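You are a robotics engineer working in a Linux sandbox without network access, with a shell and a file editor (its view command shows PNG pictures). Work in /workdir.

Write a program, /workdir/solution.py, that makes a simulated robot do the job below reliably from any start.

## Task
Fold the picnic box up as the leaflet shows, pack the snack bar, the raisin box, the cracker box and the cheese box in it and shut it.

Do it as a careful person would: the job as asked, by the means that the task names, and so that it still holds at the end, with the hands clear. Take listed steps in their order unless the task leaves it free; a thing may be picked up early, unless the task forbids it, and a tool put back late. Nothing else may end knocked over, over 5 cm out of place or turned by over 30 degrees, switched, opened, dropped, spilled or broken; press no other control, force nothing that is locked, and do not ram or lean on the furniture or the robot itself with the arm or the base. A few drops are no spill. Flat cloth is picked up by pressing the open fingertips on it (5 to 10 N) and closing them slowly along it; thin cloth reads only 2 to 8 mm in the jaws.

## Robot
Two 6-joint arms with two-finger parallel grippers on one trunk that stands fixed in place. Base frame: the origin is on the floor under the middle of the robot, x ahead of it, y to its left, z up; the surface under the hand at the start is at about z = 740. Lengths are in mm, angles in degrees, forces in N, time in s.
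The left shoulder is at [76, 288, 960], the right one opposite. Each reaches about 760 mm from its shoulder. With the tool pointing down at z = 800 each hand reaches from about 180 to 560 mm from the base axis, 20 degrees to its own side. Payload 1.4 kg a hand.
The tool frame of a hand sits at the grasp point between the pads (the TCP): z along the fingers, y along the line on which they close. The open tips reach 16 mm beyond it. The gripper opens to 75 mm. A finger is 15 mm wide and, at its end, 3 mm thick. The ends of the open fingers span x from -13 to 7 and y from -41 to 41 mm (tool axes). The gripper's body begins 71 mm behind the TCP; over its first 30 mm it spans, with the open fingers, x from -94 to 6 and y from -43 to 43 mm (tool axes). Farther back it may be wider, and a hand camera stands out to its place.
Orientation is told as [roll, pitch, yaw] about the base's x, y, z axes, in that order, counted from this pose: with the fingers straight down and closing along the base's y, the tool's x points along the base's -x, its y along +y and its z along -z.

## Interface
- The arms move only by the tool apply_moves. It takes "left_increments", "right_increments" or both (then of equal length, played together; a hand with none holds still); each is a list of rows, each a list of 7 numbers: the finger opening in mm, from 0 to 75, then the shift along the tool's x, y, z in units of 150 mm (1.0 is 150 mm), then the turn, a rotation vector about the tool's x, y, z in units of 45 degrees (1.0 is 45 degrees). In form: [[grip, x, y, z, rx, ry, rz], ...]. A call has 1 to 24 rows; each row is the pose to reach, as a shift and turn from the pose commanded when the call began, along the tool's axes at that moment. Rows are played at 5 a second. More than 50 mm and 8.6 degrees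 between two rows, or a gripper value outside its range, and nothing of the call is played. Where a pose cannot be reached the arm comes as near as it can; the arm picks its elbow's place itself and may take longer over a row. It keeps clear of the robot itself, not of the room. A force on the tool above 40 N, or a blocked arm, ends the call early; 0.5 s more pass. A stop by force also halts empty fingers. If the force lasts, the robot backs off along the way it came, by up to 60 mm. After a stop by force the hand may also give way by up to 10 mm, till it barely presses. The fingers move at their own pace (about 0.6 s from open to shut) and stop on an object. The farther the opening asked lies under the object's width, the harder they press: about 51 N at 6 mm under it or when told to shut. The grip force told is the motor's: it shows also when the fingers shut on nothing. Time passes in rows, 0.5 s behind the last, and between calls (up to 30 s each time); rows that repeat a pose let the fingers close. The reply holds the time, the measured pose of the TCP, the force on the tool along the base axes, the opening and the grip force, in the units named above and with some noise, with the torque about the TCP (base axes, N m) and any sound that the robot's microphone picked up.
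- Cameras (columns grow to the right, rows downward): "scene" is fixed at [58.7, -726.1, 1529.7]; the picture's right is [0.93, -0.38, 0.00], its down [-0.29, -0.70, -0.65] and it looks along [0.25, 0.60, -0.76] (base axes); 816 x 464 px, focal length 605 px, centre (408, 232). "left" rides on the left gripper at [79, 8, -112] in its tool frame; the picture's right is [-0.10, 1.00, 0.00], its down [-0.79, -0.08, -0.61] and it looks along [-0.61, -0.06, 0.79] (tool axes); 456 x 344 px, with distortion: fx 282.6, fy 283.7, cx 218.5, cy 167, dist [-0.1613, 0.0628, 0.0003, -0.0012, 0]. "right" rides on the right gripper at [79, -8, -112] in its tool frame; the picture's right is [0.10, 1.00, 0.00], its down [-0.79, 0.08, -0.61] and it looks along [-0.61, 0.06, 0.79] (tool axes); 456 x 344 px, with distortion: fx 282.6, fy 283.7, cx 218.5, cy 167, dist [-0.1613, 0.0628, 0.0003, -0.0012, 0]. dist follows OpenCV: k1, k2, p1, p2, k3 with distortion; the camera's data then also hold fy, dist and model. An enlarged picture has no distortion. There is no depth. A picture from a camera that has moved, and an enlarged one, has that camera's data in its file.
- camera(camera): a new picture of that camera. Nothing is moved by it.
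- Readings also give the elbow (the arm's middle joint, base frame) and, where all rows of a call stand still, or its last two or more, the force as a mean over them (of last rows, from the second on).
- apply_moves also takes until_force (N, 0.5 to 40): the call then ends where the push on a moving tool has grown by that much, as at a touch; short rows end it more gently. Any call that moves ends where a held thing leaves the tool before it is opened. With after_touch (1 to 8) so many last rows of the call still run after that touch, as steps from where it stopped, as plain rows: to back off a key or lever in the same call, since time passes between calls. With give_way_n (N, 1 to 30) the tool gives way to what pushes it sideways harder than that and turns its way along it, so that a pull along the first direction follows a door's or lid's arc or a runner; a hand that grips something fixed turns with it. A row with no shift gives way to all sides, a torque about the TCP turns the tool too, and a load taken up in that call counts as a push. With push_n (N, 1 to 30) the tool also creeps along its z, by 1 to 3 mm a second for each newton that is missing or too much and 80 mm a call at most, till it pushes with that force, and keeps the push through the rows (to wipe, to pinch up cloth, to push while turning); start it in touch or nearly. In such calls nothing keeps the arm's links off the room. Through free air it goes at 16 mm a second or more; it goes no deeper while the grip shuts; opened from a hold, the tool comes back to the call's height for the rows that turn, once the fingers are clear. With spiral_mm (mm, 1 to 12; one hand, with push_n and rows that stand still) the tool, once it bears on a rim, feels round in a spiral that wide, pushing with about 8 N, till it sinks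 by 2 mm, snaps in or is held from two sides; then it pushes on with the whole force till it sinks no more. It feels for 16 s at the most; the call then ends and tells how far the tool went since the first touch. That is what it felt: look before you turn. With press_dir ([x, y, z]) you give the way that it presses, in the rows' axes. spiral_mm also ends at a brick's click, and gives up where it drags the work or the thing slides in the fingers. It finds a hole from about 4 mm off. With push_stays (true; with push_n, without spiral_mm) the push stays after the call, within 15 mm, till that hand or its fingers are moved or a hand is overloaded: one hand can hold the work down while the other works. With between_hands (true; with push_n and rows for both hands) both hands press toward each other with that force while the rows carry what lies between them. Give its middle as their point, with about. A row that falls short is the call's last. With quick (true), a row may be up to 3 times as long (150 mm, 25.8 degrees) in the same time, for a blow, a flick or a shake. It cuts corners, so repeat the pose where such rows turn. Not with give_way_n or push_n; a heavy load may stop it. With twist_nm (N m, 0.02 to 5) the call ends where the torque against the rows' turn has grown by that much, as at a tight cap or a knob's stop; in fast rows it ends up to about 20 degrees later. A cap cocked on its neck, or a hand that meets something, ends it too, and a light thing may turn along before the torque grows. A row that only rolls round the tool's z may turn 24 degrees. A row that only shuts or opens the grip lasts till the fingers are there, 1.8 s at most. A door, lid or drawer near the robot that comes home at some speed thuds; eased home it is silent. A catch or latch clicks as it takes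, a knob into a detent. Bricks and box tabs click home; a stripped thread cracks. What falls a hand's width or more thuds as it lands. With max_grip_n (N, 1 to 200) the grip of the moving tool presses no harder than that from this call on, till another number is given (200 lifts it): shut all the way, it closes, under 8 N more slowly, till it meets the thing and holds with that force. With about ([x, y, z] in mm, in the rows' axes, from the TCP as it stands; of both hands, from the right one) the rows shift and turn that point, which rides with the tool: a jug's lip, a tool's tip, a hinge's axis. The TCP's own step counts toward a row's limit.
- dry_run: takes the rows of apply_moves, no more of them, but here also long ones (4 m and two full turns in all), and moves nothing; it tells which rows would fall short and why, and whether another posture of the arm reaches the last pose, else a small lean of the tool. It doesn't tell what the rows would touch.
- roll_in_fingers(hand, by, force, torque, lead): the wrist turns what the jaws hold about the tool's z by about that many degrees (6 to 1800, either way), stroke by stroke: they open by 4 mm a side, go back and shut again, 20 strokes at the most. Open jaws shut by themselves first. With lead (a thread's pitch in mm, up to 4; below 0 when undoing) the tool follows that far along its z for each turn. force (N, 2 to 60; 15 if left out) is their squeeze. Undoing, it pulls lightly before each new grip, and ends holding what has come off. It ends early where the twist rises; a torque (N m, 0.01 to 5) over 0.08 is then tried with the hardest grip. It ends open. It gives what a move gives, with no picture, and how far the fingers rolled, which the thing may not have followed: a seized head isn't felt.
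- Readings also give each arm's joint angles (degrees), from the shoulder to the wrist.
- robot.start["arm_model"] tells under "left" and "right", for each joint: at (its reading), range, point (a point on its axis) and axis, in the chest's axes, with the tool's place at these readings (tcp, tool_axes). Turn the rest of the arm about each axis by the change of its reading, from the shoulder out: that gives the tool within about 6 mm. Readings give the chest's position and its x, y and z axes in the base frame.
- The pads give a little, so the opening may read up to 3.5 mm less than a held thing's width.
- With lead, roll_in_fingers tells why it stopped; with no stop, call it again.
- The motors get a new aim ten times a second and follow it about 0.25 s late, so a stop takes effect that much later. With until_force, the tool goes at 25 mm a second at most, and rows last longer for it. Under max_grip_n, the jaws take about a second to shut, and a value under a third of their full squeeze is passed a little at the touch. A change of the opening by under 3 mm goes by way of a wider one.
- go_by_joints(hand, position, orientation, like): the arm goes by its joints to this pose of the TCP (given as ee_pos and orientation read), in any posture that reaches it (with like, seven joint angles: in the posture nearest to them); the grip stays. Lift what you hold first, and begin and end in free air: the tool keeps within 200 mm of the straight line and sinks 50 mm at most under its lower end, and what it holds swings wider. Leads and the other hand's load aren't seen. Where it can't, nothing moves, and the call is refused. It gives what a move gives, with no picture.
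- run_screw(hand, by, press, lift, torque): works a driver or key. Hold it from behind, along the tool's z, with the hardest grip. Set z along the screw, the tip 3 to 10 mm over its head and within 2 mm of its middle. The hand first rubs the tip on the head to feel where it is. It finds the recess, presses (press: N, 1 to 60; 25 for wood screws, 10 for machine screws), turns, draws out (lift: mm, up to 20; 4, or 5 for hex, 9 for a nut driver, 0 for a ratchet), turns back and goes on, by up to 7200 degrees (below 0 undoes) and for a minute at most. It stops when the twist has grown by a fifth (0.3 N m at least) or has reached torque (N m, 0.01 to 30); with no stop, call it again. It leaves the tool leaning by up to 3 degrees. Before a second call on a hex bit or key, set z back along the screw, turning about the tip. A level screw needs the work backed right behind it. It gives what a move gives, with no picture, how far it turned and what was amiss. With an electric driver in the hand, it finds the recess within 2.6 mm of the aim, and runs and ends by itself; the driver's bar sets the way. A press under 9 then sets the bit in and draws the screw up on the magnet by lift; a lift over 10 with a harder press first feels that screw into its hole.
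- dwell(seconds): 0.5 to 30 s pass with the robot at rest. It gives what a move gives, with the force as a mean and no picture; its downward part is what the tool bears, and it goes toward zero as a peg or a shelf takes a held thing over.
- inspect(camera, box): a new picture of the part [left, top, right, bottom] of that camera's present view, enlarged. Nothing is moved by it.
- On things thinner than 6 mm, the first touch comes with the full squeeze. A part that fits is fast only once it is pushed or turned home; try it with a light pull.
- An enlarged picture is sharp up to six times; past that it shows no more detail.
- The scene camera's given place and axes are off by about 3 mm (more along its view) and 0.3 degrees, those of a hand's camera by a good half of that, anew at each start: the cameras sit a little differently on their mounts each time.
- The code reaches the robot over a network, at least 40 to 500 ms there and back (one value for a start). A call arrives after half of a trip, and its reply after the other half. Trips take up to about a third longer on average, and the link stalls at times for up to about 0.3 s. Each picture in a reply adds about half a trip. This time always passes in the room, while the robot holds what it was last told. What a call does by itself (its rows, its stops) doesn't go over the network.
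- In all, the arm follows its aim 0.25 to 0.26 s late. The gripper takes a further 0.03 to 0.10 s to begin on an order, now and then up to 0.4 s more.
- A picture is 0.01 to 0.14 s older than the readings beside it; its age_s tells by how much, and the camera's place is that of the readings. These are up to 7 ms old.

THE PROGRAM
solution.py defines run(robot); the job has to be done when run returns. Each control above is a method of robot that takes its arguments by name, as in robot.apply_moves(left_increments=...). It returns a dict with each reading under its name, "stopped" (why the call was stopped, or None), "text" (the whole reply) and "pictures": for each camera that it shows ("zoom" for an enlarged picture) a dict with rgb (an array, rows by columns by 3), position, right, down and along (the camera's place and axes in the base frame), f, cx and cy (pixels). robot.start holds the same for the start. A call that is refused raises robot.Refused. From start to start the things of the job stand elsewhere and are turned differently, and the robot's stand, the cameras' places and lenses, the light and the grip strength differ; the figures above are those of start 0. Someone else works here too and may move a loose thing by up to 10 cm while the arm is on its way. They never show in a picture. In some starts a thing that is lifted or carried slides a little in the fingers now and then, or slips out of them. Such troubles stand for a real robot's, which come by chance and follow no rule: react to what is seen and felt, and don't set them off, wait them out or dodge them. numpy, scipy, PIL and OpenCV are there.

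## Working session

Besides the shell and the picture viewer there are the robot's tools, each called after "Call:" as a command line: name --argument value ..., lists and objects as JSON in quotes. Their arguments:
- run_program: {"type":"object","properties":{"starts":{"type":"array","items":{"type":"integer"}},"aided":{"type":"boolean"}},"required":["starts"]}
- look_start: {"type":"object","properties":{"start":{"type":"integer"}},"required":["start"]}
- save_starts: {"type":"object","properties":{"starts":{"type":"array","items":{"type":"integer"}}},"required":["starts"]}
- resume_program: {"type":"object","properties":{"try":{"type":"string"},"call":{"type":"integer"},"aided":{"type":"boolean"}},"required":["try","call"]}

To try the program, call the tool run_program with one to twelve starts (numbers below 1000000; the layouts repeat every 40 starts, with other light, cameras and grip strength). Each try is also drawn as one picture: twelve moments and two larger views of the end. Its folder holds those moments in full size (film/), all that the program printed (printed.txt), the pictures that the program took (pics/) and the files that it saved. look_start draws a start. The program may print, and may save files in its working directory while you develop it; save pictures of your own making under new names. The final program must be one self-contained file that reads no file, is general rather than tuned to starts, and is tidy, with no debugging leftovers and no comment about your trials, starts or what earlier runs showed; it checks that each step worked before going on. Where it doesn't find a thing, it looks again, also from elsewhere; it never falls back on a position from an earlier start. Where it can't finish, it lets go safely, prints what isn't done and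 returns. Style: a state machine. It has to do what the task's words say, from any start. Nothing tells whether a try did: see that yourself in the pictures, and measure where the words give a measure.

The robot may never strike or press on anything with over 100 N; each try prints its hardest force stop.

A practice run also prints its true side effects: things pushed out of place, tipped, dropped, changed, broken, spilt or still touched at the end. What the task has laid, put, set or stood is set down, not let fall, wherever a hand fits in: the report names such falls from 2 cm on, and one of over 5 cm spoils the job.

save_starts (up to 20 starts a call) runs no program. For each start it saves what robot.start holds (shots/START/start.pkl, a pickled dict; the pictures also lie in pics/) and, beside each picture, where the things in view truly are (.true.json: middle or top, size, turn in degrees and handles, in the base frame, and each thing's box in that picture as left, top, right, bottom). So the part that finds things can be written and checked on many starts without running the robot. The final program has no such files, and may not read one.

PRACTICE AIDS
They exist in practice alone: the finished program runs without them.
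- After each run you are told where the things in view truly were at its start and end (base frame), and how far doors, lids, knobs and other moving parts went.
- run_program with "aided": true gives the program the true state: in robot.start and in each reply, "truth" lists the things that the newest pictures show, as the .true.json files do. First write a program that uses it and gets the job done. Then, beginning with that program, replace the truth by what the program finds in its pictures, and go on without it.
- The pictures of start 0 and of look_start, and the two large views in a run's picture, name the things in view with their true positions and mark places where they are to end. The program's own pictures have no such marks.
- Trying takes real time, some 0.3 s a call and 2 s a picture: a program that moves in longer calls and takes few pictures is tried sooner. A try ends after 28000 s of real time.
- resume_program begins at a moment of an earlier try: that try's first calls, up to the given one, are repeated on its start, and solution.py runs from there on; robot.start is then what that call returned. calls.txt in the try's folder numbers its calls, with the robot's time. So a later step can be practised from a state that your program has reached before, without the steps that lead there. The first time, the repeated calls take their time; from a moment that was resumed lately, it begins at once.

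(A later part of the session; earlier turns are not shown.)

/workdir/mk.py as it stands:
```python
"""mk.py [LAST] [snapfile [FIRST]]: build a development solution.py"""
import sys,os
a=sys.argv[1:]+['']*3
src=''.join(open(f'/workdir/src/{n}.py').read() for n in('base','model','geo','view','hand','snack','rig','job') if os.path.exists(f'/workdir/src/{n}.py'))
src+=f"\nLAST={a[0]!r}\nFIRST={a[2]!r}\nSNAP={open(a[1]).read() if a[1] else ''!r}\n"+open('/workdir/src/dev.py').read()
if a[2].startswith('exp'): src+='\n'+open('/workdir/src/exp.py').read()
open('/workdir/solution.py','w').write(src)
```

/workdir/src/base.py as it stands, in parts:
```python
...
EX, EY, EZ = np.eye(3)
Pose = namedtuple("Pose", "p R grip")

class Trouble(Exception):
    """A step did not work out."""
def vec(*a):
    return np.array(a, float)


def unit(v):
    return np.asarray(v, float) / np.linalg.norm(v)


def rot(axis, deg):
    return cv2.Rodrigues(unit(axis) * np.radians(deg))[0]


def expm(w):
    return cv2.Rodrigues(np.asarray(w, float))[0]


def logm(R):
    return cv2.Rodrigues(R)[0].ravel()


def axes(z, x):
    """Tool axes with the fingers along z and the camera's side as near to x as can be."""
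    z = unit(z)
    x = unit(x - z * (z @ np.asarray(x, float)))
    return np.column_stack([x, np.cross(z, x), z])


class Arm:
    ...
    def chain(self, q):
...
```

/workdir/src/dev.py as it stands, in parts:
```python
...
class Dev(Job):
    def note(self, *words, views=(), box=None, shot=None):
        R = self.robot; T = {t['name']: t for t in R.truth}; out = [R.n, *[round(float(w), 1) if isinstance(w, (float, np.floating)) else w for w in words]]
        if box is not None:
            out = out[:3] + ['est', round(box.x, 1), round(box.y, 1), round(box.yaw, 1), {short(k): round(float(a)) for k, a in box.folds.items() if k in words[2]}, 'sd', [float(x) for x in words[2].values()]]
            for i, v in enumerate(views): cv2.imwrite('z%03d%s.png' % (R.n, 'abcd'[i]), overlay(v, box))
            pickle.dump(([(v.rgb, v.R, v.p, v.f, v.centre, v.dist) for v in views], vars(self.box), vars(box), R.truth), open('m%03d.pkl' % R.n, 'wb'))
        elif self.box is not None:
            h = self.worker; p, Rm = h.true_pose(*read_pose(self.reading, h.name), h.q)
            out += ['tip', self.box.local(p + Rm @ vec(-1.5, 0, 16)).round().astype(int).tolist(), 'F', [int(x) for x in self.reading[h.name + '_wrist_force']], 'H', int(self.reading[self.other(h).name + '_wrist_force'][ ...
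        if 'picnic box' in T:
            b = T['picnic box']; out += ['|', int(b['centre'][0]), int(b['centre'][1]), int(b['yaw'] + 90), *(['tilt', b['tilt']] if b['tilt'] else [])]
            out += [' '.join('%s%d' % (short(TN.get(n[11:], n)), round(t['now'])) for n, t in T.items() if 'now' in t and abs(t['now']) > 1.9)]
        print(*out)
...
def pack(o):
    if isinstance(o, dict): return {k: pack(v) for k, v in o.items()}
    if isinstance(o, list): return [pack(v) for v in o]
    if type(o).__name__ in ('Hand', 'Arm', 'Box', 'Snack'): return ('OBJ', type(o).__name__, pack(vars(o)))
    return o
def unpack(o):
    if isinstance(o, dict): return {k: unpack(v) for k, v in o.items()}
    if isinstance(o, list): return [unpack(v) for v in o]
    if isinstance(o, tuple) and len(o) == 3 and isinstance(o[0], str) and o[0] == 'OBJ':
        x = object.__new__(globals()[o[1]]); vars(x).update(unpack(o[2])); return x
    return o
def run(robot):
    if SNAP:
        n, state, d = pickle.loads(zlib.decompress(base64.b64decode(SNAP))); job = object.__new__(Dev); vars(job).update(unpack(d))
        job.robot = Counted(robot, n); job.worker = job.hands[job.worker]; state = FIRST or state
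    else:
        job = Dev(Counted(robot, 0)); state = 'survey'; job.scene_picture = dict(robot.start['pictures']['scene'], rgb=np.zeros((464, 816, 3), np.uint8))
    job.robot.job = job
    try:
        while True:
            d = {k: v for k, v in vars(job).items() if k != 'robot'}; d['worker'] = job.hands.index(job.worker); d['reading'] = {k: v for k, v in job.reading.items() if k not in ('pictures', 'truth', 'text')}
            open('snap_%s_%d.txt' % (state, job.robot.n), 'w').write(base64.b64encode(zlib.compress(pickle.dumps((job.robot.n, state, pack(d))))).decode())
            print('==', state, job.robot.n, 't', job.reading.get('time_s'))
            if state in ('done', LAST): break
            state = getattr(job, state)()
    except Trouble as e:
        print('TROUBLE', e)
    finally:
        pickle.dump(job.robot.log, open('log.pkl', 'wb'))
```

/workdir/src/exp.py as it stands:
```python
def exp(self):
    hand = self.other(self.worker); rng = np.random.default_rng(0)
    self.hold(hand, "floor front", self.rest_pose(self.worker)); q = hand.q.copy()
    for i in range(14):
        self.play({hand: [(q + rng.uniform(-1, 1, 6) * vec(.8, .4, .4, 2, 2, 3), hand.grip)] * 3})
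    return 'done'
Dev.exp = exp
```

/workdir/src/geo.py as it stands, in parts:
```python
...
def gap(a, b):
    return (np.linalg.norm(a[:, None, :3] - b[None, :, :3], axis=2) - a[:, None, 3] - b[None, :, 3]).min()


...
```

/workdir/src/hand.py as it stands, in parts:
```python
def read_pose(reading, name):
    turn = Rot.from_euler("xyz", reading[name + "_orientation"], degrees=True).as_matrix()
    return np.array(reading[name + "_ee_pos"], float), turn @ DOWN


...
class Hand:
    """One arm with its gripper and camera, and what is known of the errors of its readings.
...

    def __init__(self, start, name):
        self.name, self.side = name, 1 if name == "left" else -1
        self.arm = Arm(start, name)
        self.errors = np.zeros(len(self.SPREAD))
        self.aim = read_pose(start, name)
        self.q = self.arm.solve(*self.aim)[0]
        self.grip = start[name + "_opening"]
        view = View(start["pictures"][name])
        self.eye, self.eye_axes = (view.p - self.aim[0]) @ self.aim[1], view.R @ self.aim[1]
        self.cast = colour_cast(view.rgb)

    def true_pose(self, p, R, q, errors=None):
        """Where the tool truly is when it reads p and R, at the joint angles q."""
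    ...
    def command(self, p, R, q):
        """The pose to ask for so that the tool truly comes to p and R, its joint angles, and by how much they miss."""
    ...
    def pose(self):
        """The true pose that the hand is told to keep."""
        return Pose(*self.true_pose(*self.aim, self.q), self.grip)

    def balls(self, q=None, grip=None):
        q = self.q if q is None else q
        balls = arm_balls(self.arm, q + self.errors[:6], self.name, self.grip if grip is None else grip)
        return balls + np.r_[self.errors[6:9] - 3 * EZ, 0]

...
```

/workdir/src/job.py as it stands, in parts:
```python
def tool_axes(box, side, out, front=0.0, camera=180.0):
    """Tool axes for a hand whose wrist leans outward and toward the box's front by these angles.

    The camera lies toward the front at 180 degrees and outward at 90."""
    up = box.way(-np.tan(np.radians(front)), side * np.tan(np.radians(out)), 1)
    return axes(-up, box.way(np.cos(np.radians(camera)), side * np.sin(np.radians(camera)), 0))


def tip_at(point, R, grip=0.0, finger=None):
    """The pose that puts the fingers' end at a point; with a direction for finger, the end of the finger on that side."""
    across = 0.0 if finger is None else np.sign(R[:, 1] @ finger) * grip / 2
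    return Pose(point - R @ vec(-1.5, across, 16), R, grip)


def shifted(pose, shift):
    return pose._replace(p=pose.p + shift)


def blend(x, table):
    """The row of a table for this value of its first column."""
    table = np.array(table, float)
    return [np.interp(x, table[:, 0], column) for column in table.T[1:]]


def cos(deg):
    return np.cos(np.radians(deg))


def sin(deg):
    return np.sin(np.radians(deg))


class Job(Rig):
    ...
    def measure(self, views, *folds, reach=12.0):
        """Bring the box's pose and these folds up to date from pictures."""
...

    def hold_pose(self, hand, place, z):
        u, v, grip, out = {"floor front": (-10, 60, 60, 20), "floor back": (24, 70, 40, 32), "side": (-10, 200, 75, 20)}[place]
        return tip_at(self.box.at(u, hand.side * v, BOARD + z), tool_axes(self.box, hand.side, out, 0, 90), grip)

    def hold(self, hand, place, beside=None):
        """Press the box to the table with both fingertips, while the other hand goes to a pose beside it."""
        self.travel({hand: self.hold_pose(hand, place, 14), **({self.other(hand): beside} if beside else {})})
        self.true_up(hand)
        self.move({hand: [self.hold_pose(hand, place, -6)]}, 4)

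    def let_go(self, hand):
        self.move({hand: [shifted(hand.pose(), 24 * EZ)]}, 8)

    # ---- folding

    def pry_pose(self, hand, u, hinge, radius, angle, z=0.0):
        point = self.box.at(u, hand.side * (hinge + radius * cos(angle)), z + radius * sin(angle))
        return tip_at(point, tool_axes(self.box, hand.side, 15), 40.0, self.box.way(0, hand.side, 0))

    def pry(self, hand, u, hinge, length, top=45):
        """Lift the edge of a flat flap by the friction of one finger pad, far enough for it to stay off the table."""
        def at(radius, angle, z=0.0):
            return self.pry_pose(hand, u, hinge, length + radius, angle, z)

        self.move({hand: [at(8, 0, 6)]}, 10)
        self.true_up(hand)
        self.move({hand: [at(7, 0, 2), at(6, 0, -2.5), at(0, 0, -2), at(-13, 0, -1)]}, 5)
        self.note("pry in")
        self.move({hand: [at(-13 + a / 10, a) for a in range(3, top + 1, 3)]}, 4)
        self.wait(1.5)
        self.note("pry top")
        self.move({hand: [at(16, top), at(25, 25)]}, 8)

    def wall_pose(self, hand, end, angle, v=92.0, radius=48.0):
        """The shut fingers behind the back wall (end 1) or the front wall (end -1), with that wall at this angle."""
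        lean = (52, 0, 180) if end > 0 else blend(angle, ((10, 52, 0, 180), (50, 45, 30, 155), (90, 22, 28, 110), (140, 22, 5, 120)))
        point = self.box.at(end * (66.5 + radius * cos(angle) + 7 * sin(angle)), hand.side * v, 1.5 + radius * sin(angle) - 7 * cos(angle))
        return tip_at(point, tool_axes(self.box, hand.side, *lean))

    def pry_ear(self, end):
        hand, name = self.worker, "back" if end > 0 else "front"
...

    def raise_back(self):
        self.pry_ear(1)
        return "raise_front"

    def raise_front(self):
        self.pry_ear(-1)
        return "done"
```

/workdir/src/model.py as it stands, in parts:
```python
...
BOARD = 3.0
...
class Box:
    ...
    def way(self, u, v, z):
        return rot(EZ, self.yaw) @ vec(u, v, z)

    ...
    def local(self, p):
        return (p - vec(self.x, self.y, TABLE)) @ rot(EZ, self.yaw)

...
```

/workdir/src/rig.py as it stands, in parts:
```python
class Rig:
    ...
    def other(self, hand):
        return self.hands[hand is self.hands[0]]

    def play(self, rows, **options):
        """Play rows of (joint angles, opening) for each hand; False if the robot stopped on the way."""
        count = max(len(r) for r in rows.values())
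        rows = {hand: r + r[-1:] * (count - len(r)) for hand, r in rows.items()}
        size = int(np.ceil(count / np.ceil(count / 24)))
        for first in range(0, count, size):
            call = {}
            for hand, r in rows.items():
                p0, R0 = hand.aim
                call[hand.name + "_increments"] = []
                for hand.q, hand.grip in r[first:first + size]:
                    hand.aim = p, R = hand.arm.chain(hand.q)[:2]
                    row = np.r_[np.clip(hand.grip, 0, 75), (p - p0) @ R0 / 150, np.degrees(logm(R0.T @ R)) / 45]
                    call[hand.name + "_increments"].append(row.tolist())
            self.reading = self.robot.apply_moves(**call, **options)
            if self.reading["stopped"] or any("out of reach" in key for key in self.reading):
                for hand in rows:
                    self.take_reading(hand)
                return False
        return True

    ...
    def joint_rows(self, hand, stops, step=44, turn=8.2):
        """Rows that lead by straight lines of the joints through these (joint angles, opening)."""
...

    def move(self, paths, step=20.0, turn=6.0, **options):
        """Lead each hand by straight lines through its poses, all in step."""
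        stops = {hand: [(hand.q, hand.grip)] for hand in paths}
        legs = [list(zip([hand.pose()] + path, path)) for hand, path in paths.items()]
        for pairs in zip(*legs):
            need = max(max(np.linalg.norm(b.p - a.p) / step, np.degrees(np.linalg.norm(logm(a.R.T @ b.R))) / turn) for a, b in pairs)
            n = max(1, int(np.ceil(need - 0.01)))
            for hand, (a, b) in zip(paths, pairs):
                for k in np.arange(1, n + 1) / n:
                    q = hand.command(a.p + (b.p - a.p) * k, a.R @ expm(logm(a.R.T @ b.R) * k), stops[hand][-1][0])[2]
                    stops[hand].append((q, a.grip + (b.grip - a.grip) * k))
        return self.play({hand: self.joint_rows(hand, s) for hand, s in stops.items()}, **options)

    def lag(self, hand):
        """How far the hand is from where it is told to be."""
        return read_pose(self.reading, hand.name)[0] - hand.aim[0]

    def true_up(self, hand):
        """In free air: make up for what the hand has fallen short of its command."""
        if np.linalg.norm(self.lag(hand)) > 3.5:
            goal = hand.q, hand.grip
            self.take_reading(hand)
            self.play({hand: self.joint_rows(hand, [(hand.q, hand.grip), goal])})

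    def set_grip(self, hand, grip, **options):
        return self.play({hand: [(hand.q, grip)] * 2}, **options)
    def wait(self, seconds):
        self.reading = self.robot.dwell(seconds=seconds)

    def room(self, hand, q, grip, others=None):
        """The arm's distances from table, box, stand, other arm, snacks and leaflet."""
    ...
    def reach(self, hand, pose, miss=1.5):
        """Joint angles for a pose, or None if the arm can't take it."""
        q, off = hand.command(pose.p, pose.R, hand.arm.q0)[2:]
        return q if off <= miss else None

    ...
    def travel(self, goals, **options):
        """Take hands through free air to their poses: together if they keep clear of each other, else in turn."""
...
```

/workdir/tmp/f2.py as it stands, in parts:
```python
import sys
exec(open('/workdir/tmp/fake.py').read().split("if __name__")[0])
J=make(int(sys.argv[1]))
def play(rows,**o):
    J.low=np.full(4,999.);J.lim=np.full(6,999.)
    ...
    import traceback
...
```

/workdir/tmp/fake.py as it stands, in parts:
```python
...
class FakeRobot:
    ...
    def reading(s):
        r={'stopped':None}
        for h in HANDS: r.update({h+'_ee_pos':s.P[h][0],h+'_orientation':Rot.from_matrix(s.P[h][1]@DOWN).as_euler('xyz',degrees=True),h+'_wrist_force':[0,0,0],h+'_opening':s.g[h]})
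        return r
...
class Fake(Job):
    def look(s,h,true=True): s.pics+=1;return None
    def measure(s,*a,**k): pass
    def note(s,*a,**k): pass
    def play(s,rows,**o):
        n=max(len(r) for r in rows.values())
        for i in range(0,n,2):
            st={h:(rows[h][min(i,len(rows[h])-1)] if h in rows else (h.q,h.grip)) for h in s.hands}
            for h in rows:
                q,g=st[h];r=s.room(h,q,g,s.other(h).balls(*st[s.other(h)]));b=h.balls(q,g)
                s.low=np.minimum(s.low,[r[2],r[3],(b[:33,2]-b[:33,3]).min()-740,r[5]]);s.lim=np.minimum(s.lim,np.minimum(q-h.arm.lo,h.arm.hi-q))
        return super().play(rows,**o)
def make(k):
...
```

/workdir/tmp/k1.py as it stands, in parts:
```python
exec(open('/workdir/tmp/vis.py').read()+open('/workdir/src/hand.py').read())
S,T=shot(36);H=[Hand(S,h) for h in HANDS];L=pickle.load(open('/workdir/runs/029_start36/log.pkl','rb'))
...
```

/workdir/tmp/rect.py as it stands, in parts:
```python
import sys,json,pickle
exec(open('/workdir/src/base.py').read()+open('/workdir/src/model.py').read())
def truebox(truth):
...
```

```bash
cd /workdir && python3 - <<'E'
s=open('src/base.py').read()
s=s.replace('Pose = namedtuple("Pose", "p R grip")','Pose = namedtuple("Pose", "p R grip push", defaults=[np.zeros(3)])')
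open('src/base.py','w').write(s)
s=open('src/hand.py').read()
s=s.replace('''
    def __init__(self, start, name):
        self.name, self.side''','''    STIFFNESS = vec(220, 280, 180, 25, 17, 7)

    def __init__(self, start, name):
        self.name, self.side''')
s=s.replace('''        self.grip = start[name + "_opening"]
''','''        self.grip, self.goal = start[name + "_opening"], None
''')
s=s.replace('''        return Pose(*self.true_pose(*self.aim, self.q), self.grip)
''','''        return self.goal or Pose(*self.true_pose(*self.aim, self.q), self.grip)

    def strain(self, q, force):
        """By how much the joints must be told to go on for the fingertips to push with this force."""
        p, R, points, dirs = self.arm.chain(q)
        return np.degrees(np.cross(dirs, p + 16 * R[:, 2] - points) @ force / 1000 / self.STIFFNESS)
''')
open('src/hand.py','w').write(s)
s=open('src/rig.py').read()
s=s.replace('''                p0, R0 = hand.aim
''','''                (p0, R0), hand.goal = hand.aim, None
''')
a=s.index("    def move(self");b=s.index("    def lag(")
s=s[:a]+'''    def move(self, paths, step=20.0, turn=6.0, **options):
        """Lead each hand by straight lines through its poses, all in step."""
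        stops = {hand: [(hand.q, hand.grip)] for hand in paths}
        legs = [list(zip([hand.pose()] + path, path)) for hand, path in paths.items()]
        for pairs in zip(*legs):
            need = max(max(np.linalg.norm(b.p - a.p) / step, np.degrees(np.linalg.norm(logm(a.R.T @ b.R))) / turn,
                           np.linalg.norm((b.push - a.push) * vec(1, 1, 0.4)) / 2.5) for a, b in pairs)
            n = max(1, int(np.ceil(need - 0.01)))
            for hand, (a, b) in zip(paths, pairs):
                for k in np.arange(1, n + 1) / n:
                    q = hand.command(a.p + (b.p - a.p) * k, a.R @ expm(logm(a.R.T @ b.R) * k), stops[hand][-1][0])[2]
                    stops[hand].append((q + hand.strain(q, a.push + (b.push - a.push) * k), a.grip + (b.grip - a.grip) * k))
        done = self.play({hand: self.joint_rows(hand, s) for hand, s in stops.items()}, **options)
        for hand, path in paths.items():
            hand.goal = path[-1] if done else None
        return done

    def felt_pose(self, hand):
        """The true pose of the hand by its last reading."""
        return Pose(*hand.true_pose(*read_pose(self.reading, hand.name), hand.q), self.reading[hand.name + "_opening"])

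    def force(self, hand):
        return np.array(self.reading[hand.name + "_wrist_force"])

'''+s[b:]
open('src/rig.py','w').write(s)

s=open('src/job.py').read()
s=s.replace('''def blend(''','''def pushing(pose, force):
    return pose._replace(push=force)


def blend(''')
a=s.index("    def hold_pose");b=s.index("    def raise_back")
s=s[:a]+'''    def hold_pose(self, hand, place, z):
        u, v, grip, out, front = place
        R = tool_axes(self.box, hand.side, out, front, 90)
        return tip_at(self.box.at(u, hand.side * v, BOARD + z + abs(R[2, 1]) * grip / 2), R, grip)

    def hold(self, hand, place, beside=None, force=26.0):
        """Press the box to the table with the fingertips, while the other hand goes to a pose beside it."""
        self.travel({hand: self.hold_pose(hand, place, 14), **({self.other(hand): beside} if beside else {})})
        self.true_up(hand)
        pose = self.hold_pose(hand, place, -1)
        self.move({hand: [pose, pushing(pose, -0.6 * force * EZ)]}, 4)
        self.note("hold", self.force(hand), self.box.local(self.felt_pose(hand).p) - self.box.local(pose.p))
        self.move({hand: [pushing(pose, -np.clip(1.6 * force - self.force(hand)[2], 0, 1.4 * force) * EZ)]})
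        self.note("hold", self.force(hand), self.box.local(self.felt_pose(hand).p) - self.box.local(pose.p))

    def let_go(self, hand):
        pose = pushing(hand.pose(), np.zeros(3))
        self.move({hand: [pose, shifted(pose, 18 * EZ)]}, 9)

    # ---- folding

    def pry_pose(self, hand, u, hinge, radius, angle, z=0.0):
        point = self.box.at(u, hand.side * (hinge + radius * cos(angle)), z + radius * sin(angle))
        return tip_at(point, tool_axes(self.box, hand.side, 15), 40.0, self.box.way(0, hand.side, 0))

    def pry(self, hand, u, hinge, length, force, top=42):
        """Lift the edge of a flat flap by the friction of one finger pad, far enough for it to stay off the table."""
        def at(radius, angle, z=0.0, push=0.0):
            return pushing(self.pry_pose(hand, u, hinge, length + radius, angle, z), push * self.box.way(0, -hand.side * cos(angle), 0))

        self.move({hand: [at(7, 0, 6)]}, 10)
        self.true_up(hand)
        self.move({hand: [at(6, 0, 2), at(5, 0, -3), at(0, 0, -2.5, force), at(0, 0, -1.5, force)]}, 5)
        self.note("pry in")
        self.move({hand: [at(0, a, 0, force) for a in np.r_[0:10:1.2, 11:top + 1:2.2]]})
        self.wait(1.0)
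        self.note("pry top")
        self.move({hand: [at(0, top), at(16, top)]}, 8)

    def pry_ear(self, end):
        hand, name = self.worker, "back" if end > 0 else "front"
        ear = "%s %s ear" % (hand.name, name)
        self.hold(self.other(hand), (-15, 5, 60, 15, 0), self.pry_pose(hand, end * 92, 105, 75, 0, 30))
        self.measure([self.look(hand)])
        for _ in range(4):
            self.pry(hand, end * 92, 105, 62.2, 9)
            self.box.folds[ear] = 20.0
            self.move({hand: [self.pry_pose(hand, end * 92, 105, 80, 0, 40)]})
            self.measure([self.look(hand)], ear)
            if self.box.folds[ear] > 11:
                return
        raise Trouble("the %s does not come off the table" % ear)

    def lift_wall(self, end, top):
        hand, name = self.worker, "back" if end > 0 else "front"
        R = tool_axes(self.box, hand.side, 55, 15 if end > 0 else 0, 170 if end > 0 else 180)

        def under(v, z, angle=0.0, push=0.0):
            point = self.box.at(end * (66.5 + 42 * cos(angle) + 3 * sin(angle)), hand.side * v, z + 42 * sin(angle))
            force = self.box.way(-end * sin(angle), -hand.side * 0.6, cos(angle)) * push
            return pushing(tip_at(point, R, 40.0, -EZ), force)

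        self.move({hand: [under(190, 30), under(184, 8)]}, 12, 8)
        self.move({hand: [under(184, -5)]}, 3.5)
        felt = self.felt_pose(hand)
        z = np.clip(-5 + felt.p[2] - hand.pose().p[2], -4, 5)
        self.note("table at", z)
        self.move({hand: [under(182, z + 8), under(140, z + 7), under(112, z + 3.5), under(100, z + 3.5)]}, 6)
        self.note("crook")
        self.move({hand: [under(100, z + 3.5, a, min(6, 2 + a / 3)) for a in range(0, 31, 3)]})
        self.note("30")
        self.move({hand: [under(100 - (a - 30) / 5, z + 3.5, a, 6) for a in range(35, 71, 5)]})
        self.note("70")
        self.look(hand)
        self.move({hand: [under(92, z + 3.5, a, 6) for a in range(75, top + 1, 5)]})
        self.wait(2)
        self.note("top")
        self.look(hand)
        self.box.folds[name] = 0.55 * top
        self.move({hand: [under(95, z + 3.5, a) for a in np.linspace(top - 10, 0.55 * top - 18, 8)] + [under(200, z + 20, 0.55 * top - 18)]})
        self.measure([self.look(hand)], name, "%s %s ear" % (hand.name, name))

'''+'''    def raise_back(self):
        self.pry_ear(1)
        self.lift_wall(1, 100)
        self.let_go(self.other(self.worker))
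        return "raise_front"

    def raise_front(self):
        self.pry_ear(-1)
        self.lift_wall(-1, 75)
        return "done"
'''
open('src/job.py','w').write(s)
s=open('src/dev.py').read()
s=s.replace("isinstance(w, (float, np.floating)) else w for w in words]","isinstance(w, (float, np.floating)) else w.round(1).tolist() if isinstance(w, np.ndarray) else w for w in words]")
s=s.replace("""            h = self.worker; p, Rm = h.true_pose(*read_pose(self.reading, h.name), h.q)
            out += ['tip', self.box.local(p + Rm @ vec(-1.5, 0, 16)).round().astype(int).tolist(),""","""            h = self.worker; p, Rm = h.true_pose(*read_pose(self.reading, h.name), h.q); g = h.pose()
            out += ['tip', self.box.local(p + Rm @ vec(-1.5, 0, 16)).round().astype(int).tolist(), 'd', ((p + 16 * Rm[:, 2] - g.p - 16 * g.R[:, 2]) @ rot(EZ, self.box.yaw)).round().astype(int).tolist(), 'a', int(np.degrees(np.linalg.norm(logm(Rm.T @ g.R)))),""")
s=s.replace("    if isinstance(o, list): return [pack(v) for v in o]\n","    if isinstance(o, list): return [pack(v) for v in o]\n    if isinstance(o, Pose): return ('POSE', tuple(o))\n")
s=s.replace("    if isinstance(o, tuple) and len(o) == 3","    if isinstance(o, tuple) and len(o) == 2 and isinstance(o[0], str) and o[0] == 'POSE': return Pose(*o[1])\n    if isinstance(o, tuple) and len(o) == 3")
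s=s.replace("    job.robot.job = job\n","    job.robot.job = job\n    for h in job.hands: vars(h).setdefault('goal', None)\n")
open('src/dev.py','w').write(s)
E
python3 tmp/fake.py "[36,18]" raise_back && python3 mk.py done runs/026_start36/snap_raise_back_27.txt
```

```text
36 418 38 -3
  raise_back     t  45 cpu  1 stand/arm/table/leaf [178  37  33 500] lim [127  46  42   1  28  74] miss 0.0 BAD
  raise_front    t  40 cpu  1 stand/arm/table/leaf [ 69  18  29 500] lim [127  58  47  34  27  74] miss 0.0 BAD
18 419 0 -8
  raise_back     t  45 cpu  1 stand/arm/table/leaf [170  35  34 500] lim [131  34  10   3  28  75] miss 1.0 BAD
  raise_front    t  41 cpu  1 stand/arm/table/leaf [ 89  17  29 500] lim [131  50  50  28  27  75] miss 0.0 BAD
```

```bash
cd /workdir && python3 tmp/f2.py 36 raise_back | cut -c1-110 | awk '{print}' | head -50; cat > tmp/near.py <<'E'
exec(open('/workdir/tmp/fake.py').read().split("if __name__")[0])
LAB=['up']*4+['elbow','knee','wrist']+['fore']*4+['j6','j6b','j5']+['cyl']*3+['cam','boom','boom','plate']+['body']*12+['fin']*24
def near(a,b):
    d=np.linalg.norm(a[:,None,:3]-b[None,:,:3],axis=2)-a[:,None,3]-b[None,:,3];i,j=np.unravel_index(d.argmin(),d.shape);return round(d.min()),LAB[i],LAB[j]
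E
cat > tmp/f4.py <<'E'
exec(open('/workdir/tmp/near.py').read())
J=make(36);W,H=J.hands
for place in ((-15,5,60,15,0),(-15,25,60,15,0),(-15,25,60,25,0),(-15,45,60,20,0),(-15,5,60,30,0)):
    hb=H.balls(J.reach(H,J.hold_pose(H,place,0)),60)
    print(place,[near(W.balls(J.reach(W,p,50),40),hb) for p in (J.pry_pose(W,92,105,62,42),J.pry_pose(W,-92,105,62,42),tip_at(J.box.at(60,92,45),tool_axes(J.box,1,55,15,170),40,-EZ),tip_at(J.box.at(-75,92,45),tool_axes(J.box,1,55,0,180),40,-EZ))])
E
python3 tmp/f4.py
```

```text
== raise_back
['r', 'l'] 13 [-15.  -5.  17.] [184.  86. 102. 500.] [45.  1.] 0 ['hold:856', 'travel:726']
['r'] 7 [-27. -18. -15.] [187.  86.  70. 500.] [70. 46.] 0.0 ['hold:859', 'move:636']
['r'] 4 [-43. -37. -35.] [178.  98.  53. 500.] [73. 46.] 0.0 ['hold:861', 'move:636']
['l'] 3 [ 92. 155.  11.] [210. 100.  87. 500.] [46. 24.] 0.0 ['pry:879', 'move:636']
['l'] 8 [ 91. 121.  10.] [208.  83.  78. 500.] [47. 27.] 0.0 ['pry:881', 'move:636']
['l'] 24 [ 91. 112.  51.] [208.  67.  82. 500.] [43. 21.] 0.0 ['pry:883', 'move:636']
['l'] 5 [ 92. 144.  58.] [213.  69. 123. 500.] [42. 19.] 0.0 ['pry:886', 'move:636']
['l'] 2 [ 92. 166.  45.] [216.  94. 127. 500.] [44. 20.] 0.0 ['pry_ear:896', 'move:636']
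['l'] 8 [106. 172.  24.] [207. 113.  54. 500.] [49. 25.] 0.0 ['lift_wall:911', 'move:636']
['l'] 4 [106. 172.  11.] [203. 141.  33. 500.] [54. 37.] 0.0 ['lift_wall:912', 'move:636']
['l'] 16 [106.  88.  16.] [203.  92.  34. 500.] [55. 38.] 0.0 ['lift_wall:916', 'move:636']
['l'] 11 [96. 76. 52.] [215.  74.  38. 500.] [66. 55.] 0.0 ['lift_wall:918', 'move:636']
['l'] 8 [68. 69. 63.] [224.  52.  66. 500.] [69. 55.] 0.0 ['lift_wall:920', 'move:636']
['l'] 6 [45. 73. 57.] [214.  37.  74. 500.] [79. 58.] 0.0 ['lift_wall:923', 'move:636']
['l'] 16 [100. 188.  57.] [216.  41.  62. 500.] [58. 35.] 0.0 ['lift_wall:928', 'move:636']
['r'] 8 [-15.  -5.  20.] [178. 126.  54. 500.] [71. 46.] 0.0 ['let_go:866', 'move:636']
== raise_front
['r', 'l'] 1 [-15.  -5.  17.] [128.  65.  83. 500.] [64. 34.] 0 ['hold:856', 'travel:726']
['r'] 7 [-27. -18. -15.] [187.  60.  70. 500.] [70. 46.] 0.0 ['hold:859', 'move:636']
['r'] 4 [-43. -37. -35.] [178.  74.  53. 500.] [73. 46.] 0.0 ['hold:861', 'move:636']
['l'] 3 [-92. 155.  11.] [ 86.  77.  83. 500.] [52. 56.] 0.0 ['pry:879', 'move:636']
['l'] 8 [-91. 126.  10.] [ 86.  54.  74. 500.] [52. 61.] 0.0 ['pry:881', 'move:636']
['l'] 24 [-91. 116.  52.] [ 86.  41.  78. 500.] [52. 54.] 0.0 ['pry:883', 'move:636']
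['l'] 5 [-92. 144.  57.] [ 94.  43. 120. 500.] [55. 50.] 0.0 ['pry:886', 'move:636']
['l'] 2 [-92. 166.  45.] [ 97.  71. 124. 500.] [55. 51.] 0.0 ['pry_ear:896', 'move:636']
['l'] 7 [-109.  173.   24.] [ 72.  94.  39. 500.] [53. 41.] 0.0 ['lift_wall:911', 'move:636']
['l'] 4 [-109.  173.   11.] [ 72. 114.  29. 500.] [57. 47.] 0.0 ['lift_wall:912', 'move:636']
['l'] 16 [-109.   89.   16.] [ 69.  43.  30. 500.] [47. 49.] 0.0 ['lift_wall:916', 'move:636']
['l'] 11 [-98.  80.  51.] [ 69.  22.  32. 500.] [47. 71.] 0.0 ['lift_wall:918', 'move:636']
['l'] 8 [-72.  76.  63.] [ 80.  18.  61. 500.] [49. 69.] 0.0 ['lift_wall:920', 'move:636']
['l'] 1 [-68.  76.  64.] [106.  18.  76. 500.] [54. 68.] 0.0 ['lift_wall:923', 'move:636']
['l'] 16 [-106.  189.   49.] [ 72.  19.  49. 500.] [47. 43.] 0.0 ['lift_wall:928', 'move:636']
(-15, 5, 60, 15, 0) [(65, 'fin', 'fin'), (33, 'fin', 'fin'), (19, 'fin', 'fin'), (9, 'fin', 'fin')]
(-15, 25, 60, 15, 0) [(79, 'fin', 'fin'), (53, 'fin', 'fin'), (32, 'fin', 'fin'), (25, 'fin', 'fin')]
(-15, 25, 60, 25, 0) [(93, 'fin', 'fin'), (70, 'fin', 'fin'), (49, 'fin', 'fin'), (45, 'fin', 'fin')]
(-15, 45, 60, 20, 0) [(102, 'fin', 'fin'), (81, 'fin', 'fin'), (55, 'fin', 'fin'), (51, 'fin', 'fin')]
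(-15, 5, 60, 30, 0) [(85, 'fin', 'fin'), (59, 'fin', 'fin'), (43, 'fin', 'fin'), (38, 'fin', 'fin')]
```

```bash
cd /workdir && sed -i 's/(-15, 5, 60, 15, 0)/(-15, 25, 60, 22, 0)/' src/job.py && python3 - <<'E'
s=open('/workdir/tmp/fake.py').read()
s=s.replace("    def note(s,*a,**k): pass\n","    def note(s,*a,**k): pass\n    def force(s,h): return -h.pose().push\n")
s=s.replace("h+'_opening':s.g[h]","h+'_opening':s.g[h]")
open('/workdir/tmp/fake.py','w').write(s)
E
python3 tmp/fake.py "[36]" raise_back && python3 mk.py done runs/026_start36/snap_raise_back_27.txt
```

```text
36 418 38 -3
  raise_back     t  44 cpu  1 stand/arm/table/leaf [156  47  33 500] lim [130  46  42   6  28  71] miss 0.0 BAD
  raise_front    t  40 cpu  1 stand/arm/table/leaf [ 69  40  29 500] lim [131  58  47  34  27  71] miss 0.0 BAD
```

Call:
resume_program --try "026_start36" --call 27 --aided true

```text
start 36: the program ran to its end; ended at 136 s after 59 calls; force stops 0; side effects: picnic is still touched; picture: runs/030_start36/film.png
truly, at the start (base frame, mm): picnic box middle [418.0, 38.0, 741.0], turned -93.0 degrees; snack bar middle [623.0, 368.0, 750.0], turned 67.0 degrees; picnic box inside top [422.0, 38.0, 743.0], turned -93.0 degrees; raisin box middle [390.0, 379.0, 768.0], turned -180.0 degrees; cracker box middle [508.0, -349.0, 768.0], turned -51.0 degrees; cheese box middle [389.0, -328.0, 765.0], turned 152.0 degrees; picnic box left outer wall middle [425.0, 178.0, 741.0], turned to 0.0 degrees (shut 90.0, open 0.0); picnic box left wall top middle [427.0, 212.0, 741.0], turned to 0.0 degrees (shut 90.0, open 0.0); picnic box left front ear middle [328.0, 177.0, 741.0], turned to -0.0 degrees (shut 90.0, open 0.0); picnic box left inner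 wall middle [429.0, 247.0, 741.0], turned to 0.0 degrees (shut 90.0, open 0.0); picnic box left back ear middle [522.0, 168.0, 741.0], turned to 0.0 degrees (shut 90.0, open 0.0); picnic box front wall middle [321.0, 43.0, 741.0], turned to 0.0 degrees (shut 90.0, open 0.0); picnic box right front ear middle [315.0, -92.0, 741.0], turned to -0.0 degrees (shut 90.0, open 0.0); picnic box back wall middle [516.0, 33.0, 741.0], turned to -0.0 degrees (shut 90.0, open 0.0); picnic box right outer wall middle [411.0, -102.0, 741.0], turned to 0.0 degrees (shut 90.0, open 0.0); picnic box right wall top middle [409.0, -137.0, 741.0], turned to 0.0 degrees (shut 90.0, open 0.0)
truly, at the end (base frame, mm): picnic box middle [432.0, 30.0, 741.0], turned -101.0 degrees; snack bar middle [623.0, 368.0, 750.0], turned 67.0 degrees; picnic box inside top [436.0, 29.0, 743.0], turned -101.0 degrees; raisin box middle [390.0, 379.0, 768.0], turned -180.0 degrees; cracker box middle [508.0, -349.0, 768.0], turned -51.0 degrees; cheese box middle [389.0, -328.0, 765.0], turned 152.0 degrees; picnic box left front ear middle [373.0, 175.0, 769.0], turned to 27.8 degrees (shut 90.0, open 0.0); picnic box front wall middle [340.0, 47.0, 758.0], turned to 31.5 degrees (shut 90.0, open 0.0); picnic box right outer wall middle [405.0, -108.0, 742.0], turned to 0.0 degrees (shut 90.0, open 0.0); picnic box back wall middle [528.0, 11.0, 741.0], turned to 0.0 degrees (shut 90.0, open 0.0); picnic box right front ear middle [316.0, -85.0, 757.0], turned to 0.3 degrees (shut 90.0, open 0.0); picnic box left inner wall middle [471.0, 235.0, 742.0], turned to -0.0 degrees (shut 90.0, open 0.0); picnic box left wall top middle [465.0, 201.0, 742.0], turned to -0.0 degrees (shut 90.0, open 0.0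); picnic box right wall top middle [399.0, -142.0, 742.0], turned to -0.0 degrees (shut 90.0, open 0.0); picnic box left outer wall middle [458.0, 167.0, 742.0], turned to 0.1 degrees (shut 90.0, open 0.0); picnic box right back ear middle [501.0, -121.0, 742.0], turned to 0.0 degrees (shut 90.0, open 0.0)
truly, parts that move: picnic box left outer wall turns from 90 (shut) to 0 (open) degrees: 0 at the start, 0 to 0.1 on the way, 0.1 at the end; picnic box left wall top turns from 90 (shut) to 0 (open) degrees: 0 at the start, 0 to 0 on the way, -0 at the end; picnic box left front ear turns from 90 (shut) to 0 (open) degrees: -0 at the start, -0 to 54.1 on the way, 27.8 at the end; picnic box left inner wall turns from 90 (shut) to 0 (open) degrees: 0 at the start, 0 to 0 on the way, -0 at the end; picnic box left back ear turns from 90 (shut) to 0 (open) degrees: 0 at the start, 0 to 111.9 on the way, 46.2 at the end; picnic box front wall turns from 90 (shut) to 0 (open) degrees: 0 at the start, 0 to 60.7 on the way, 31.5 at the end; picnic box right front ear turns from 90 (shut) to 0 (open) degrees: -0 at the start, -0 to 0.3 on the way, 0.3 at the end; picnic box back wall turns from 90 (shut) to 0 (open) degrees: -0 at the start, -0 to 1 on the way, 0 at the end
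p [93, 162, 37] d [1, 1, 2] a 0 F [-1, 0, 1] H 25 | 418 38 -3 
31 measure 82 est 417.4 32.5 -2.9 {} sd [0.9, 0.7, 0.3] | 418 38 -3 
33 pry in tip [92, 142, 6] d [0, -6, 3] a 1 F [5, 7, 1] H 24 | 418 38 -3 
35 pry top tip [91, 112, 50] d [-1, -20, 4] a 4 F [2, 0, -1] H 25 | 418 38 -3 
38 measure 84 est 417.2 32.8 -2.9 {'LBE': 2} sd [1.0, 0.7, 0.3, 0.6] | 418 38 -3 
40 pry in tip [92, 142, 6] d [0, -6, 2] a 1 F [3, 7, 1] H 24 | 418 38 -3 
42 pry top tip [92, 116, 50] d [0, -16, 3] a 3 F [2, 0, 0] H 25 | 418 38 -3 LBE56
45 measure 78 est 417.3 32.9 -3.0 {'LBE': 28} sd [1.0, 0.7, 0.3, 0.5] | 418 38 -3 LBE28
47 table at 1.3 tip [107, 173, 17] d [1, 0, 6] a 0 F [-5, 2, 6] H 24 | 418 38 -3 LBE28
48 crook tip [107, 94, 19] d [0, 5, -2] a 1 F [6, 6, 0] H 24 | 418 38 -3 LBE40
49 30 tip [101, 84, 46] d [-2, -4, 4] a 1 F [5, 3, -4] H 24 | 419 37 -4 LBE103
50 70 tip [69, 71, 67] d [-13, -9, 6] a 4 F [4, 0, 0] H 24 | 419 37 -4 LBE112
53 top tip [44, 72, 61] d [-16, -8, -1] a 4 F [3, 1, -1] H 25 | 419 37 -4 LBE80
56 measure 124 est 428.1 24.0 -10.3 {'LBE': -2, 'ba': 0} sd [1.2, 0.7, 0.3, 0.3, 12.0] | 430 30 -10 LBE46
== raise_front 57 t 82.8
59 hold [0.1, -0.6, 26.3] [-2.7, -2.6, 0.2] tip [-92, 161, 34] d [0, 0, -1] a 0 F [2, 0, 0] H 26 | 430 31 -10 
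60 hold [-0.5, -1.6, 26.1] [-2.7, -2.6, 0.1] tip [-92, 161, 34] d [0, 0, -1] a 0 F [1, 0, 0] H 26 | 430 31 -10 
61 measure 68 est 427.3 24.1 -10.3 {} sd [1.0, 0.5, 0.3] | 430 31 -10 
63 pry in tip [-92, 144, 6] d [0, -3, 2] a 0 F [4, 8, 1] H 27 | 430 31 -10 
65 pry top tip [-92, 116, 50] d [0, -16, 3] a 4 F [0, 0, -1] H 27 | 430 31 -10 LFE3
68 measure 69 est 427.3 24.9 -10.2 {'LFE': 3} sd [1.0, 0.5, 0.3, 0.8] | 430 31 -10 LFE3
70 pry in tip [-92, 144, 5] d [0, -4, 2] a 1 F [2, 7, 1] H 26 | 430 31 -10 LFE2
72 pry top tip [-92, 119, 49] d [0, -13, 2] a 3 F [0, 1, -1] H 25 | 430 31 -10 LFE54
75 measure 62 est 427.9 25.2 -10.2 {'LFE': 26} sd [1.0, 0.5, 0.3, 0.6] | 430 31 -10 LFE26
77 table at 0.2 tip [-109, 173, 17] d [0, 0, 5] a 0 F [-2, 1, 8] H 26 | 430 31 -10 LFE26
78 crook tip [-108, 92, 18] d [1, 4, -3] a 0 F [0, 5, 0] H 26 | 430 31 -10 LFE37
79 30 tip [-104, 93, 35] d [1, 4, -6] a 1 F [-2, 1, -9] H 25 | 430 31 -10 LFE48 fr25
80 70 tip [-87, 92, 51] d [-3, 11, -8] a 4 F [-5, 7, -6] H 25 | 431 30 -11 LFE53 fr57
83 top tip [-84, 92, 52] d [-4, 11, -8] a 4 F [-5, 8, -2] H 25 | 432 30 -11 LFE52 fr61
86 measure 45 est 428.2 27.2 -10.9 {'LFE': 26, 'fr': 32} sd [1.7, 4.1, 0.4, 0.9, 12.0] | 432 30 -11 LFE28 fr32
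== done 86 t 136.0
```

```bash
cd /workdir
python3 - <<'E'
s=open('src/job.py').read()
a=s.index("    def pry(self");b=s.index("    def pry_ear")
s=s[:a]+'''    def pry(self, hand, u, hinge, length, force, top=38):
        """Lift the edge of a flat flap by the friction of one finger pad, far enough for it to stay off the table."""
        def at(radius, angle, z=0.0, push=0.0, down=0.0):
            push = self.box.way(0, -hand.side * cos(angle) * push, -sin(angle) * push - down)
            return pushing(self.pry_pose(hand, u, hinge, length + radius, angle, z), push)

        self.move({hand: [at(7, 0, 6)]}, 10)
        self.true_up(hand)
        self.move({hand: [at(6, 0, 2), at(5, 0, -3), at(0, 0, -2.5, force, 1), at(0, 0, -2.5, force, 1)]}, 5)
        self.note("pry in")
        self.move({hand: [at(0, 0, -1.5, force, 0.5)] + [at(0, a, 0, force, -min(a / 6, 2)) for a in np.r_[0:10:1.2, 11:top + 1:2.2]]})
        self.wait(1.0)
        self.note("pry top")
        self.move({hand: [at(0, top), at(16, top)]}, 8)

'''+s[b:]
a=s.index("    def lift_wall");
s=s[:a]+'''    def fork_pose(self, hand, end, angle, along, grip, below=0.0):
        """The fingers astride the ear of a wall at this angle, the lower one just under it."""
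        radial = self.box.way(end * cos(angle), 0, sin(angle))
        R = axes(tool_axes(self.box, hand.side, 55, 12 if end > 0 else 0)[:, 2], -end * radial)
        outward = unit(radial * (radial @ R[:, 2]) - R[:, 2])
        under = unit(np.cross(radial, outward)) * -end * hand.side
        point = self.box.at(end * 66.5, hand.side * 105, BOARD / 2) + 38 * radial + along * outward + 3 * under - below * EZ
        return tip_at(point, R, grip, under)

    def lift_wall(self, end, top):
        """Raise the back wall (end 1) or the front wall (end -1) by its ear."""
        hand, name = self.worker, "back" if end > 0 else "front"
        start = self.fork_pose(hand, end, 0, 17, 30)
        outside = shifted(start, self.box.way(0, hand.side * 62, 0))
        self.move({hand: [shifted(outside, 25 * EZ), shifted(outside, 3 * EZ)]}, 14, 8)
        self.true_up(hand)
        self.move({hand: [start]}, 8)
        self.note("fork open")
        self.move({hand: [self.fork_pose(hand, end, 0, 17, grip) for grip in (22, 14, 6, 6)]})
        self.note("fork")

        def lifting(angle, force):
            return pushing(self.fork_pose(hand, end, angle, 17, 6), force * self.box.way(-end * sin(angle), -0.3 * hand.side, cos(angle)))

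        self.move({hand: [lifting(a, min(6, a / 2)) for a in range(2, top + 1, 4)]})
        self.wait(2)
        self.note("top")
        self.look(hand)
        rest = self.box.folds[name] = 0.5 * top - 2
        self.move({hand: [lifting(a, 0) for a in np.linspace(top - 5, rest, 6)] + [self.fork_pose(hand, end, rest, 17, 24, 2), self.fork_pose(hand, end, rest, 85, 24, 2)]})
        self.measure([self.look(hand)], name, "%s %s ear" % (hand.name, name))

    def wall_pose(self, hand, end, angle, v=90.0, force=0.0):
        """The shut fingers behind the back wall (end 1) or the front wall (end -1), with that wall at this angle."""
        if end > 0:
            lean = blend(angle, ((30, 58, 0, 180), (90, 48, 0, 180), (140, 40, 0, 180)))
        else:
            lean = blend(angle, ((10, 52, 0, 180), (50, 45, 30, 155), (90, 22, 28, 110), (140, 22, 5, 120)))
        normal = self.box.way(-end * sin(angle), 0, cos(angle))
        point = self.box.at(end * (66.5 + 48 * cos(angle)), hand.side * v, BOARD / 2 + 48 * sin(angle)) - 7 * normal
        return pushing(tip_at(point, tool_axes(self.box, hand.side, *lean)), force * normal)

    def push_wall(self, end, top):
        hand, name = self.worker, "back" if end > 0 else "front"
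        now = self.box.folds[name]
        first = max(now - 10, 18)
        self.travel({hand: self.wall_pose(hand, end, first, 195)})
        self.move({hand: [self.wall_pose(hand, end, first)]}, 12)
        self.note("behind")
        self.move({hand: [self.wall_pose(hand, end, a, force=min(6, (a - first) / 3)) for a in np.linspace(first + 6, top, int(top - first) // 6)]})
        self.wait(6 if top > 130 else 2)
        self.note("raised")
        rest = self.box.folds[name] = 0.58 * min(top, 141)
        self.move({hand: [self.wall_pose(hand, end, a) for a in np.linspace(top - 10, rest - 18, 6)] + [self.wall_pose(hand, end, rest - 18, 195)]})
        self.measure([self.look(hand)], name)

    def raise_back(self):
        self.pry_ear(1)
        self.lift_wall(1, 50)
        return "push_back"

    def push_back(self):
        self.push_wall(1, 95)
        self.let_go(self.other(self.worker))
        return "crease_back"

    def crease_back(self):
        self.hold(self.other(self.worker), (-85, 40, 30, 15, 15))
        self.push_wall(1, 143)
        self.let_go(self.other(self.worker))
        return "raise_front"

    def raise_front(self):
        self.pry_ear(-1)
        self.lift_wall(-1, 70)
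        self.let_go(self.other(self.worker))
        return "crease_front"

    def crease_front(self):
        self.hold(self.other(self.worker), (22, 70, 30, 28, 0))
        self.push_wall(-1, 143)
        self.let_go(self.other(self.worker))
        return "done"
'''
open('src/job.py','w').write(s)
s=open('tmp/fake.py').read()
s=s.replace("""r=s.room(h,q,g,s.other(h).balls(*st[s.other(h)]));b=h.balls(q,g)
                s.low=np.minimum(s.low,[r[2],r[3],(b[:33,2]-b[:33,3]).min()-740,r[5]])""","""ob=s.other(h).balls(*st[s.other(h)]);r=s.room(h,q,g,ob);b=h.balls(q,g)
                s.low=np.minimum(s.low,[r[2],min(r[3]+30,gap(b[:17],ob),gap(b,ob[:17])),(b[:33,2]-b[:33,3]).min()-740,r[5]])""")
open('tmp/fake.py','w').write(s)
E
python3 tmp/fake.py "[36,18]" raise_back
```

```text
36 418 38 -3
  raise_back     t  35 cpu  1 stand/arm/table/leaf [156 104  29 500] lim [130  45  43   6  27  71] miss 0.0 
  push_back      t  15 cpu  1 stand/arm/table/leaf [143 109  23 500] lim [131  18   0  -3  26  71] miss 10.6 BAD
  crease_back    t  24 cpu  1 stand/arm/table/leaf [ 92 143  49 500] lim [118  26  10   0  30  74] miss 0.0 
  raise_front    t  38 cpu  1 stand/arm/table/leaf [ 74  92   8 500] lim [122  40  29   0  28  66] miss 0.0 
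  crease_front   t  30 cpu  1 stand/arm/table/leaf [ 50 103  37 500] lim [131  68  20  41  34  63] miss 0.0 
18 419 0 -8
  raise_back     t  36 cpu  1 stand/arm/table/leaf [170 102  30 500] lim [135  34  10   3  28  73] miss 0.7 
  push_back      t  15 cpu  1 stand/arm/table/leaf [144 110  25 500] lim [135  18   0   2  27  73] miss 22.7 BAD
  crease_back    t  24 cpu  1 stand/arm/table/leaf [ 89 143  49 500] lim [120  22   2   0  31  76] miss 11.5 BAD
  raise_front    t  38 cpu  1 stand/arm/table/leaf [ 96  91   9 500] lim [125  33  15   0  27  64] miss 0.0 
  crease_front   t  30 cpu  1 stand/arm/table/leaf [ 69 103  37 500] lim [135  70  26  40  34  64] miss 0.0 
```

```bash
cd /workdir && sed -i 's/((30, 58, 0, 180), (90, 48, 0, 180), (140, 40, 0, 180))/((25, 56, 14, 172), (90, 46, 8, 175), (140, 36, 0, 180))/; s/self.lift_wall(-1, 70)/self.lift_wall(-1, 58)/; s/first, 195)/first, 185)/; s/rest - 18, 195)/rest - 18, 185)/' src/job.py && python3 tmp/fake.py "[36,18]" raise_back && python3 mk.py done runs/026_start36/snap_raise_back_27.txt
```

```text
36 418 38 -3
  raise_back     t  35 cpu  1 stand/arm/table/leaf [156 104  29 500] lim [130  45  43   6  27  71] miss 0.0 
  push_back      t  15 cpu  1 stand/arm/table/leaf [180 108  27 500] lim [131  41  43  26  29  71] miss 0.0 
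  crease_back    t  24 cpu  1 stand/arm/table/leaf [ 92 135  53 500] lim [118  46  49  30  33  74] miss 0.0 
  raise_front    t  37 cpu  1 stand/arm/table/leaf [ 74  92  10 500] lim [122  56  50  15  28  71] miss 0.0 
  crease_front   t  30 cpu  1 stand/arm/table/leaf [ 53 102  31 500] lim [133  68  20  40  34  63] miss 0.0 
18 419 0 -8
  raise_back     t  36 cpu  1 stand/arm/table/leaf [170 102  30 500] lim [135  34  10   3  28  73] miss 0.7 
  push_back      t  15 cpu  1 stand/arm/table/leaf [170 108  27 500] lim [135  30  23  19  30  73] miss 0.0 
  crease_back    t  24 cpu  1 stand/arm/table/leaf [ 89 135  53 500] lim [120  36  29  21  33  76] miss 0.0 
  raise_front    t  37 cpu  1 stand/arm/table/leaf [ 96  91  10 500] lim [125  49  45  13  27  73] miss 0.0 
  crease_front   t  30 cpu  1 stand/arm/table/leaf [ 72 102  31 500] lim [136  73  26  39  34  64] miss 0.0 
```

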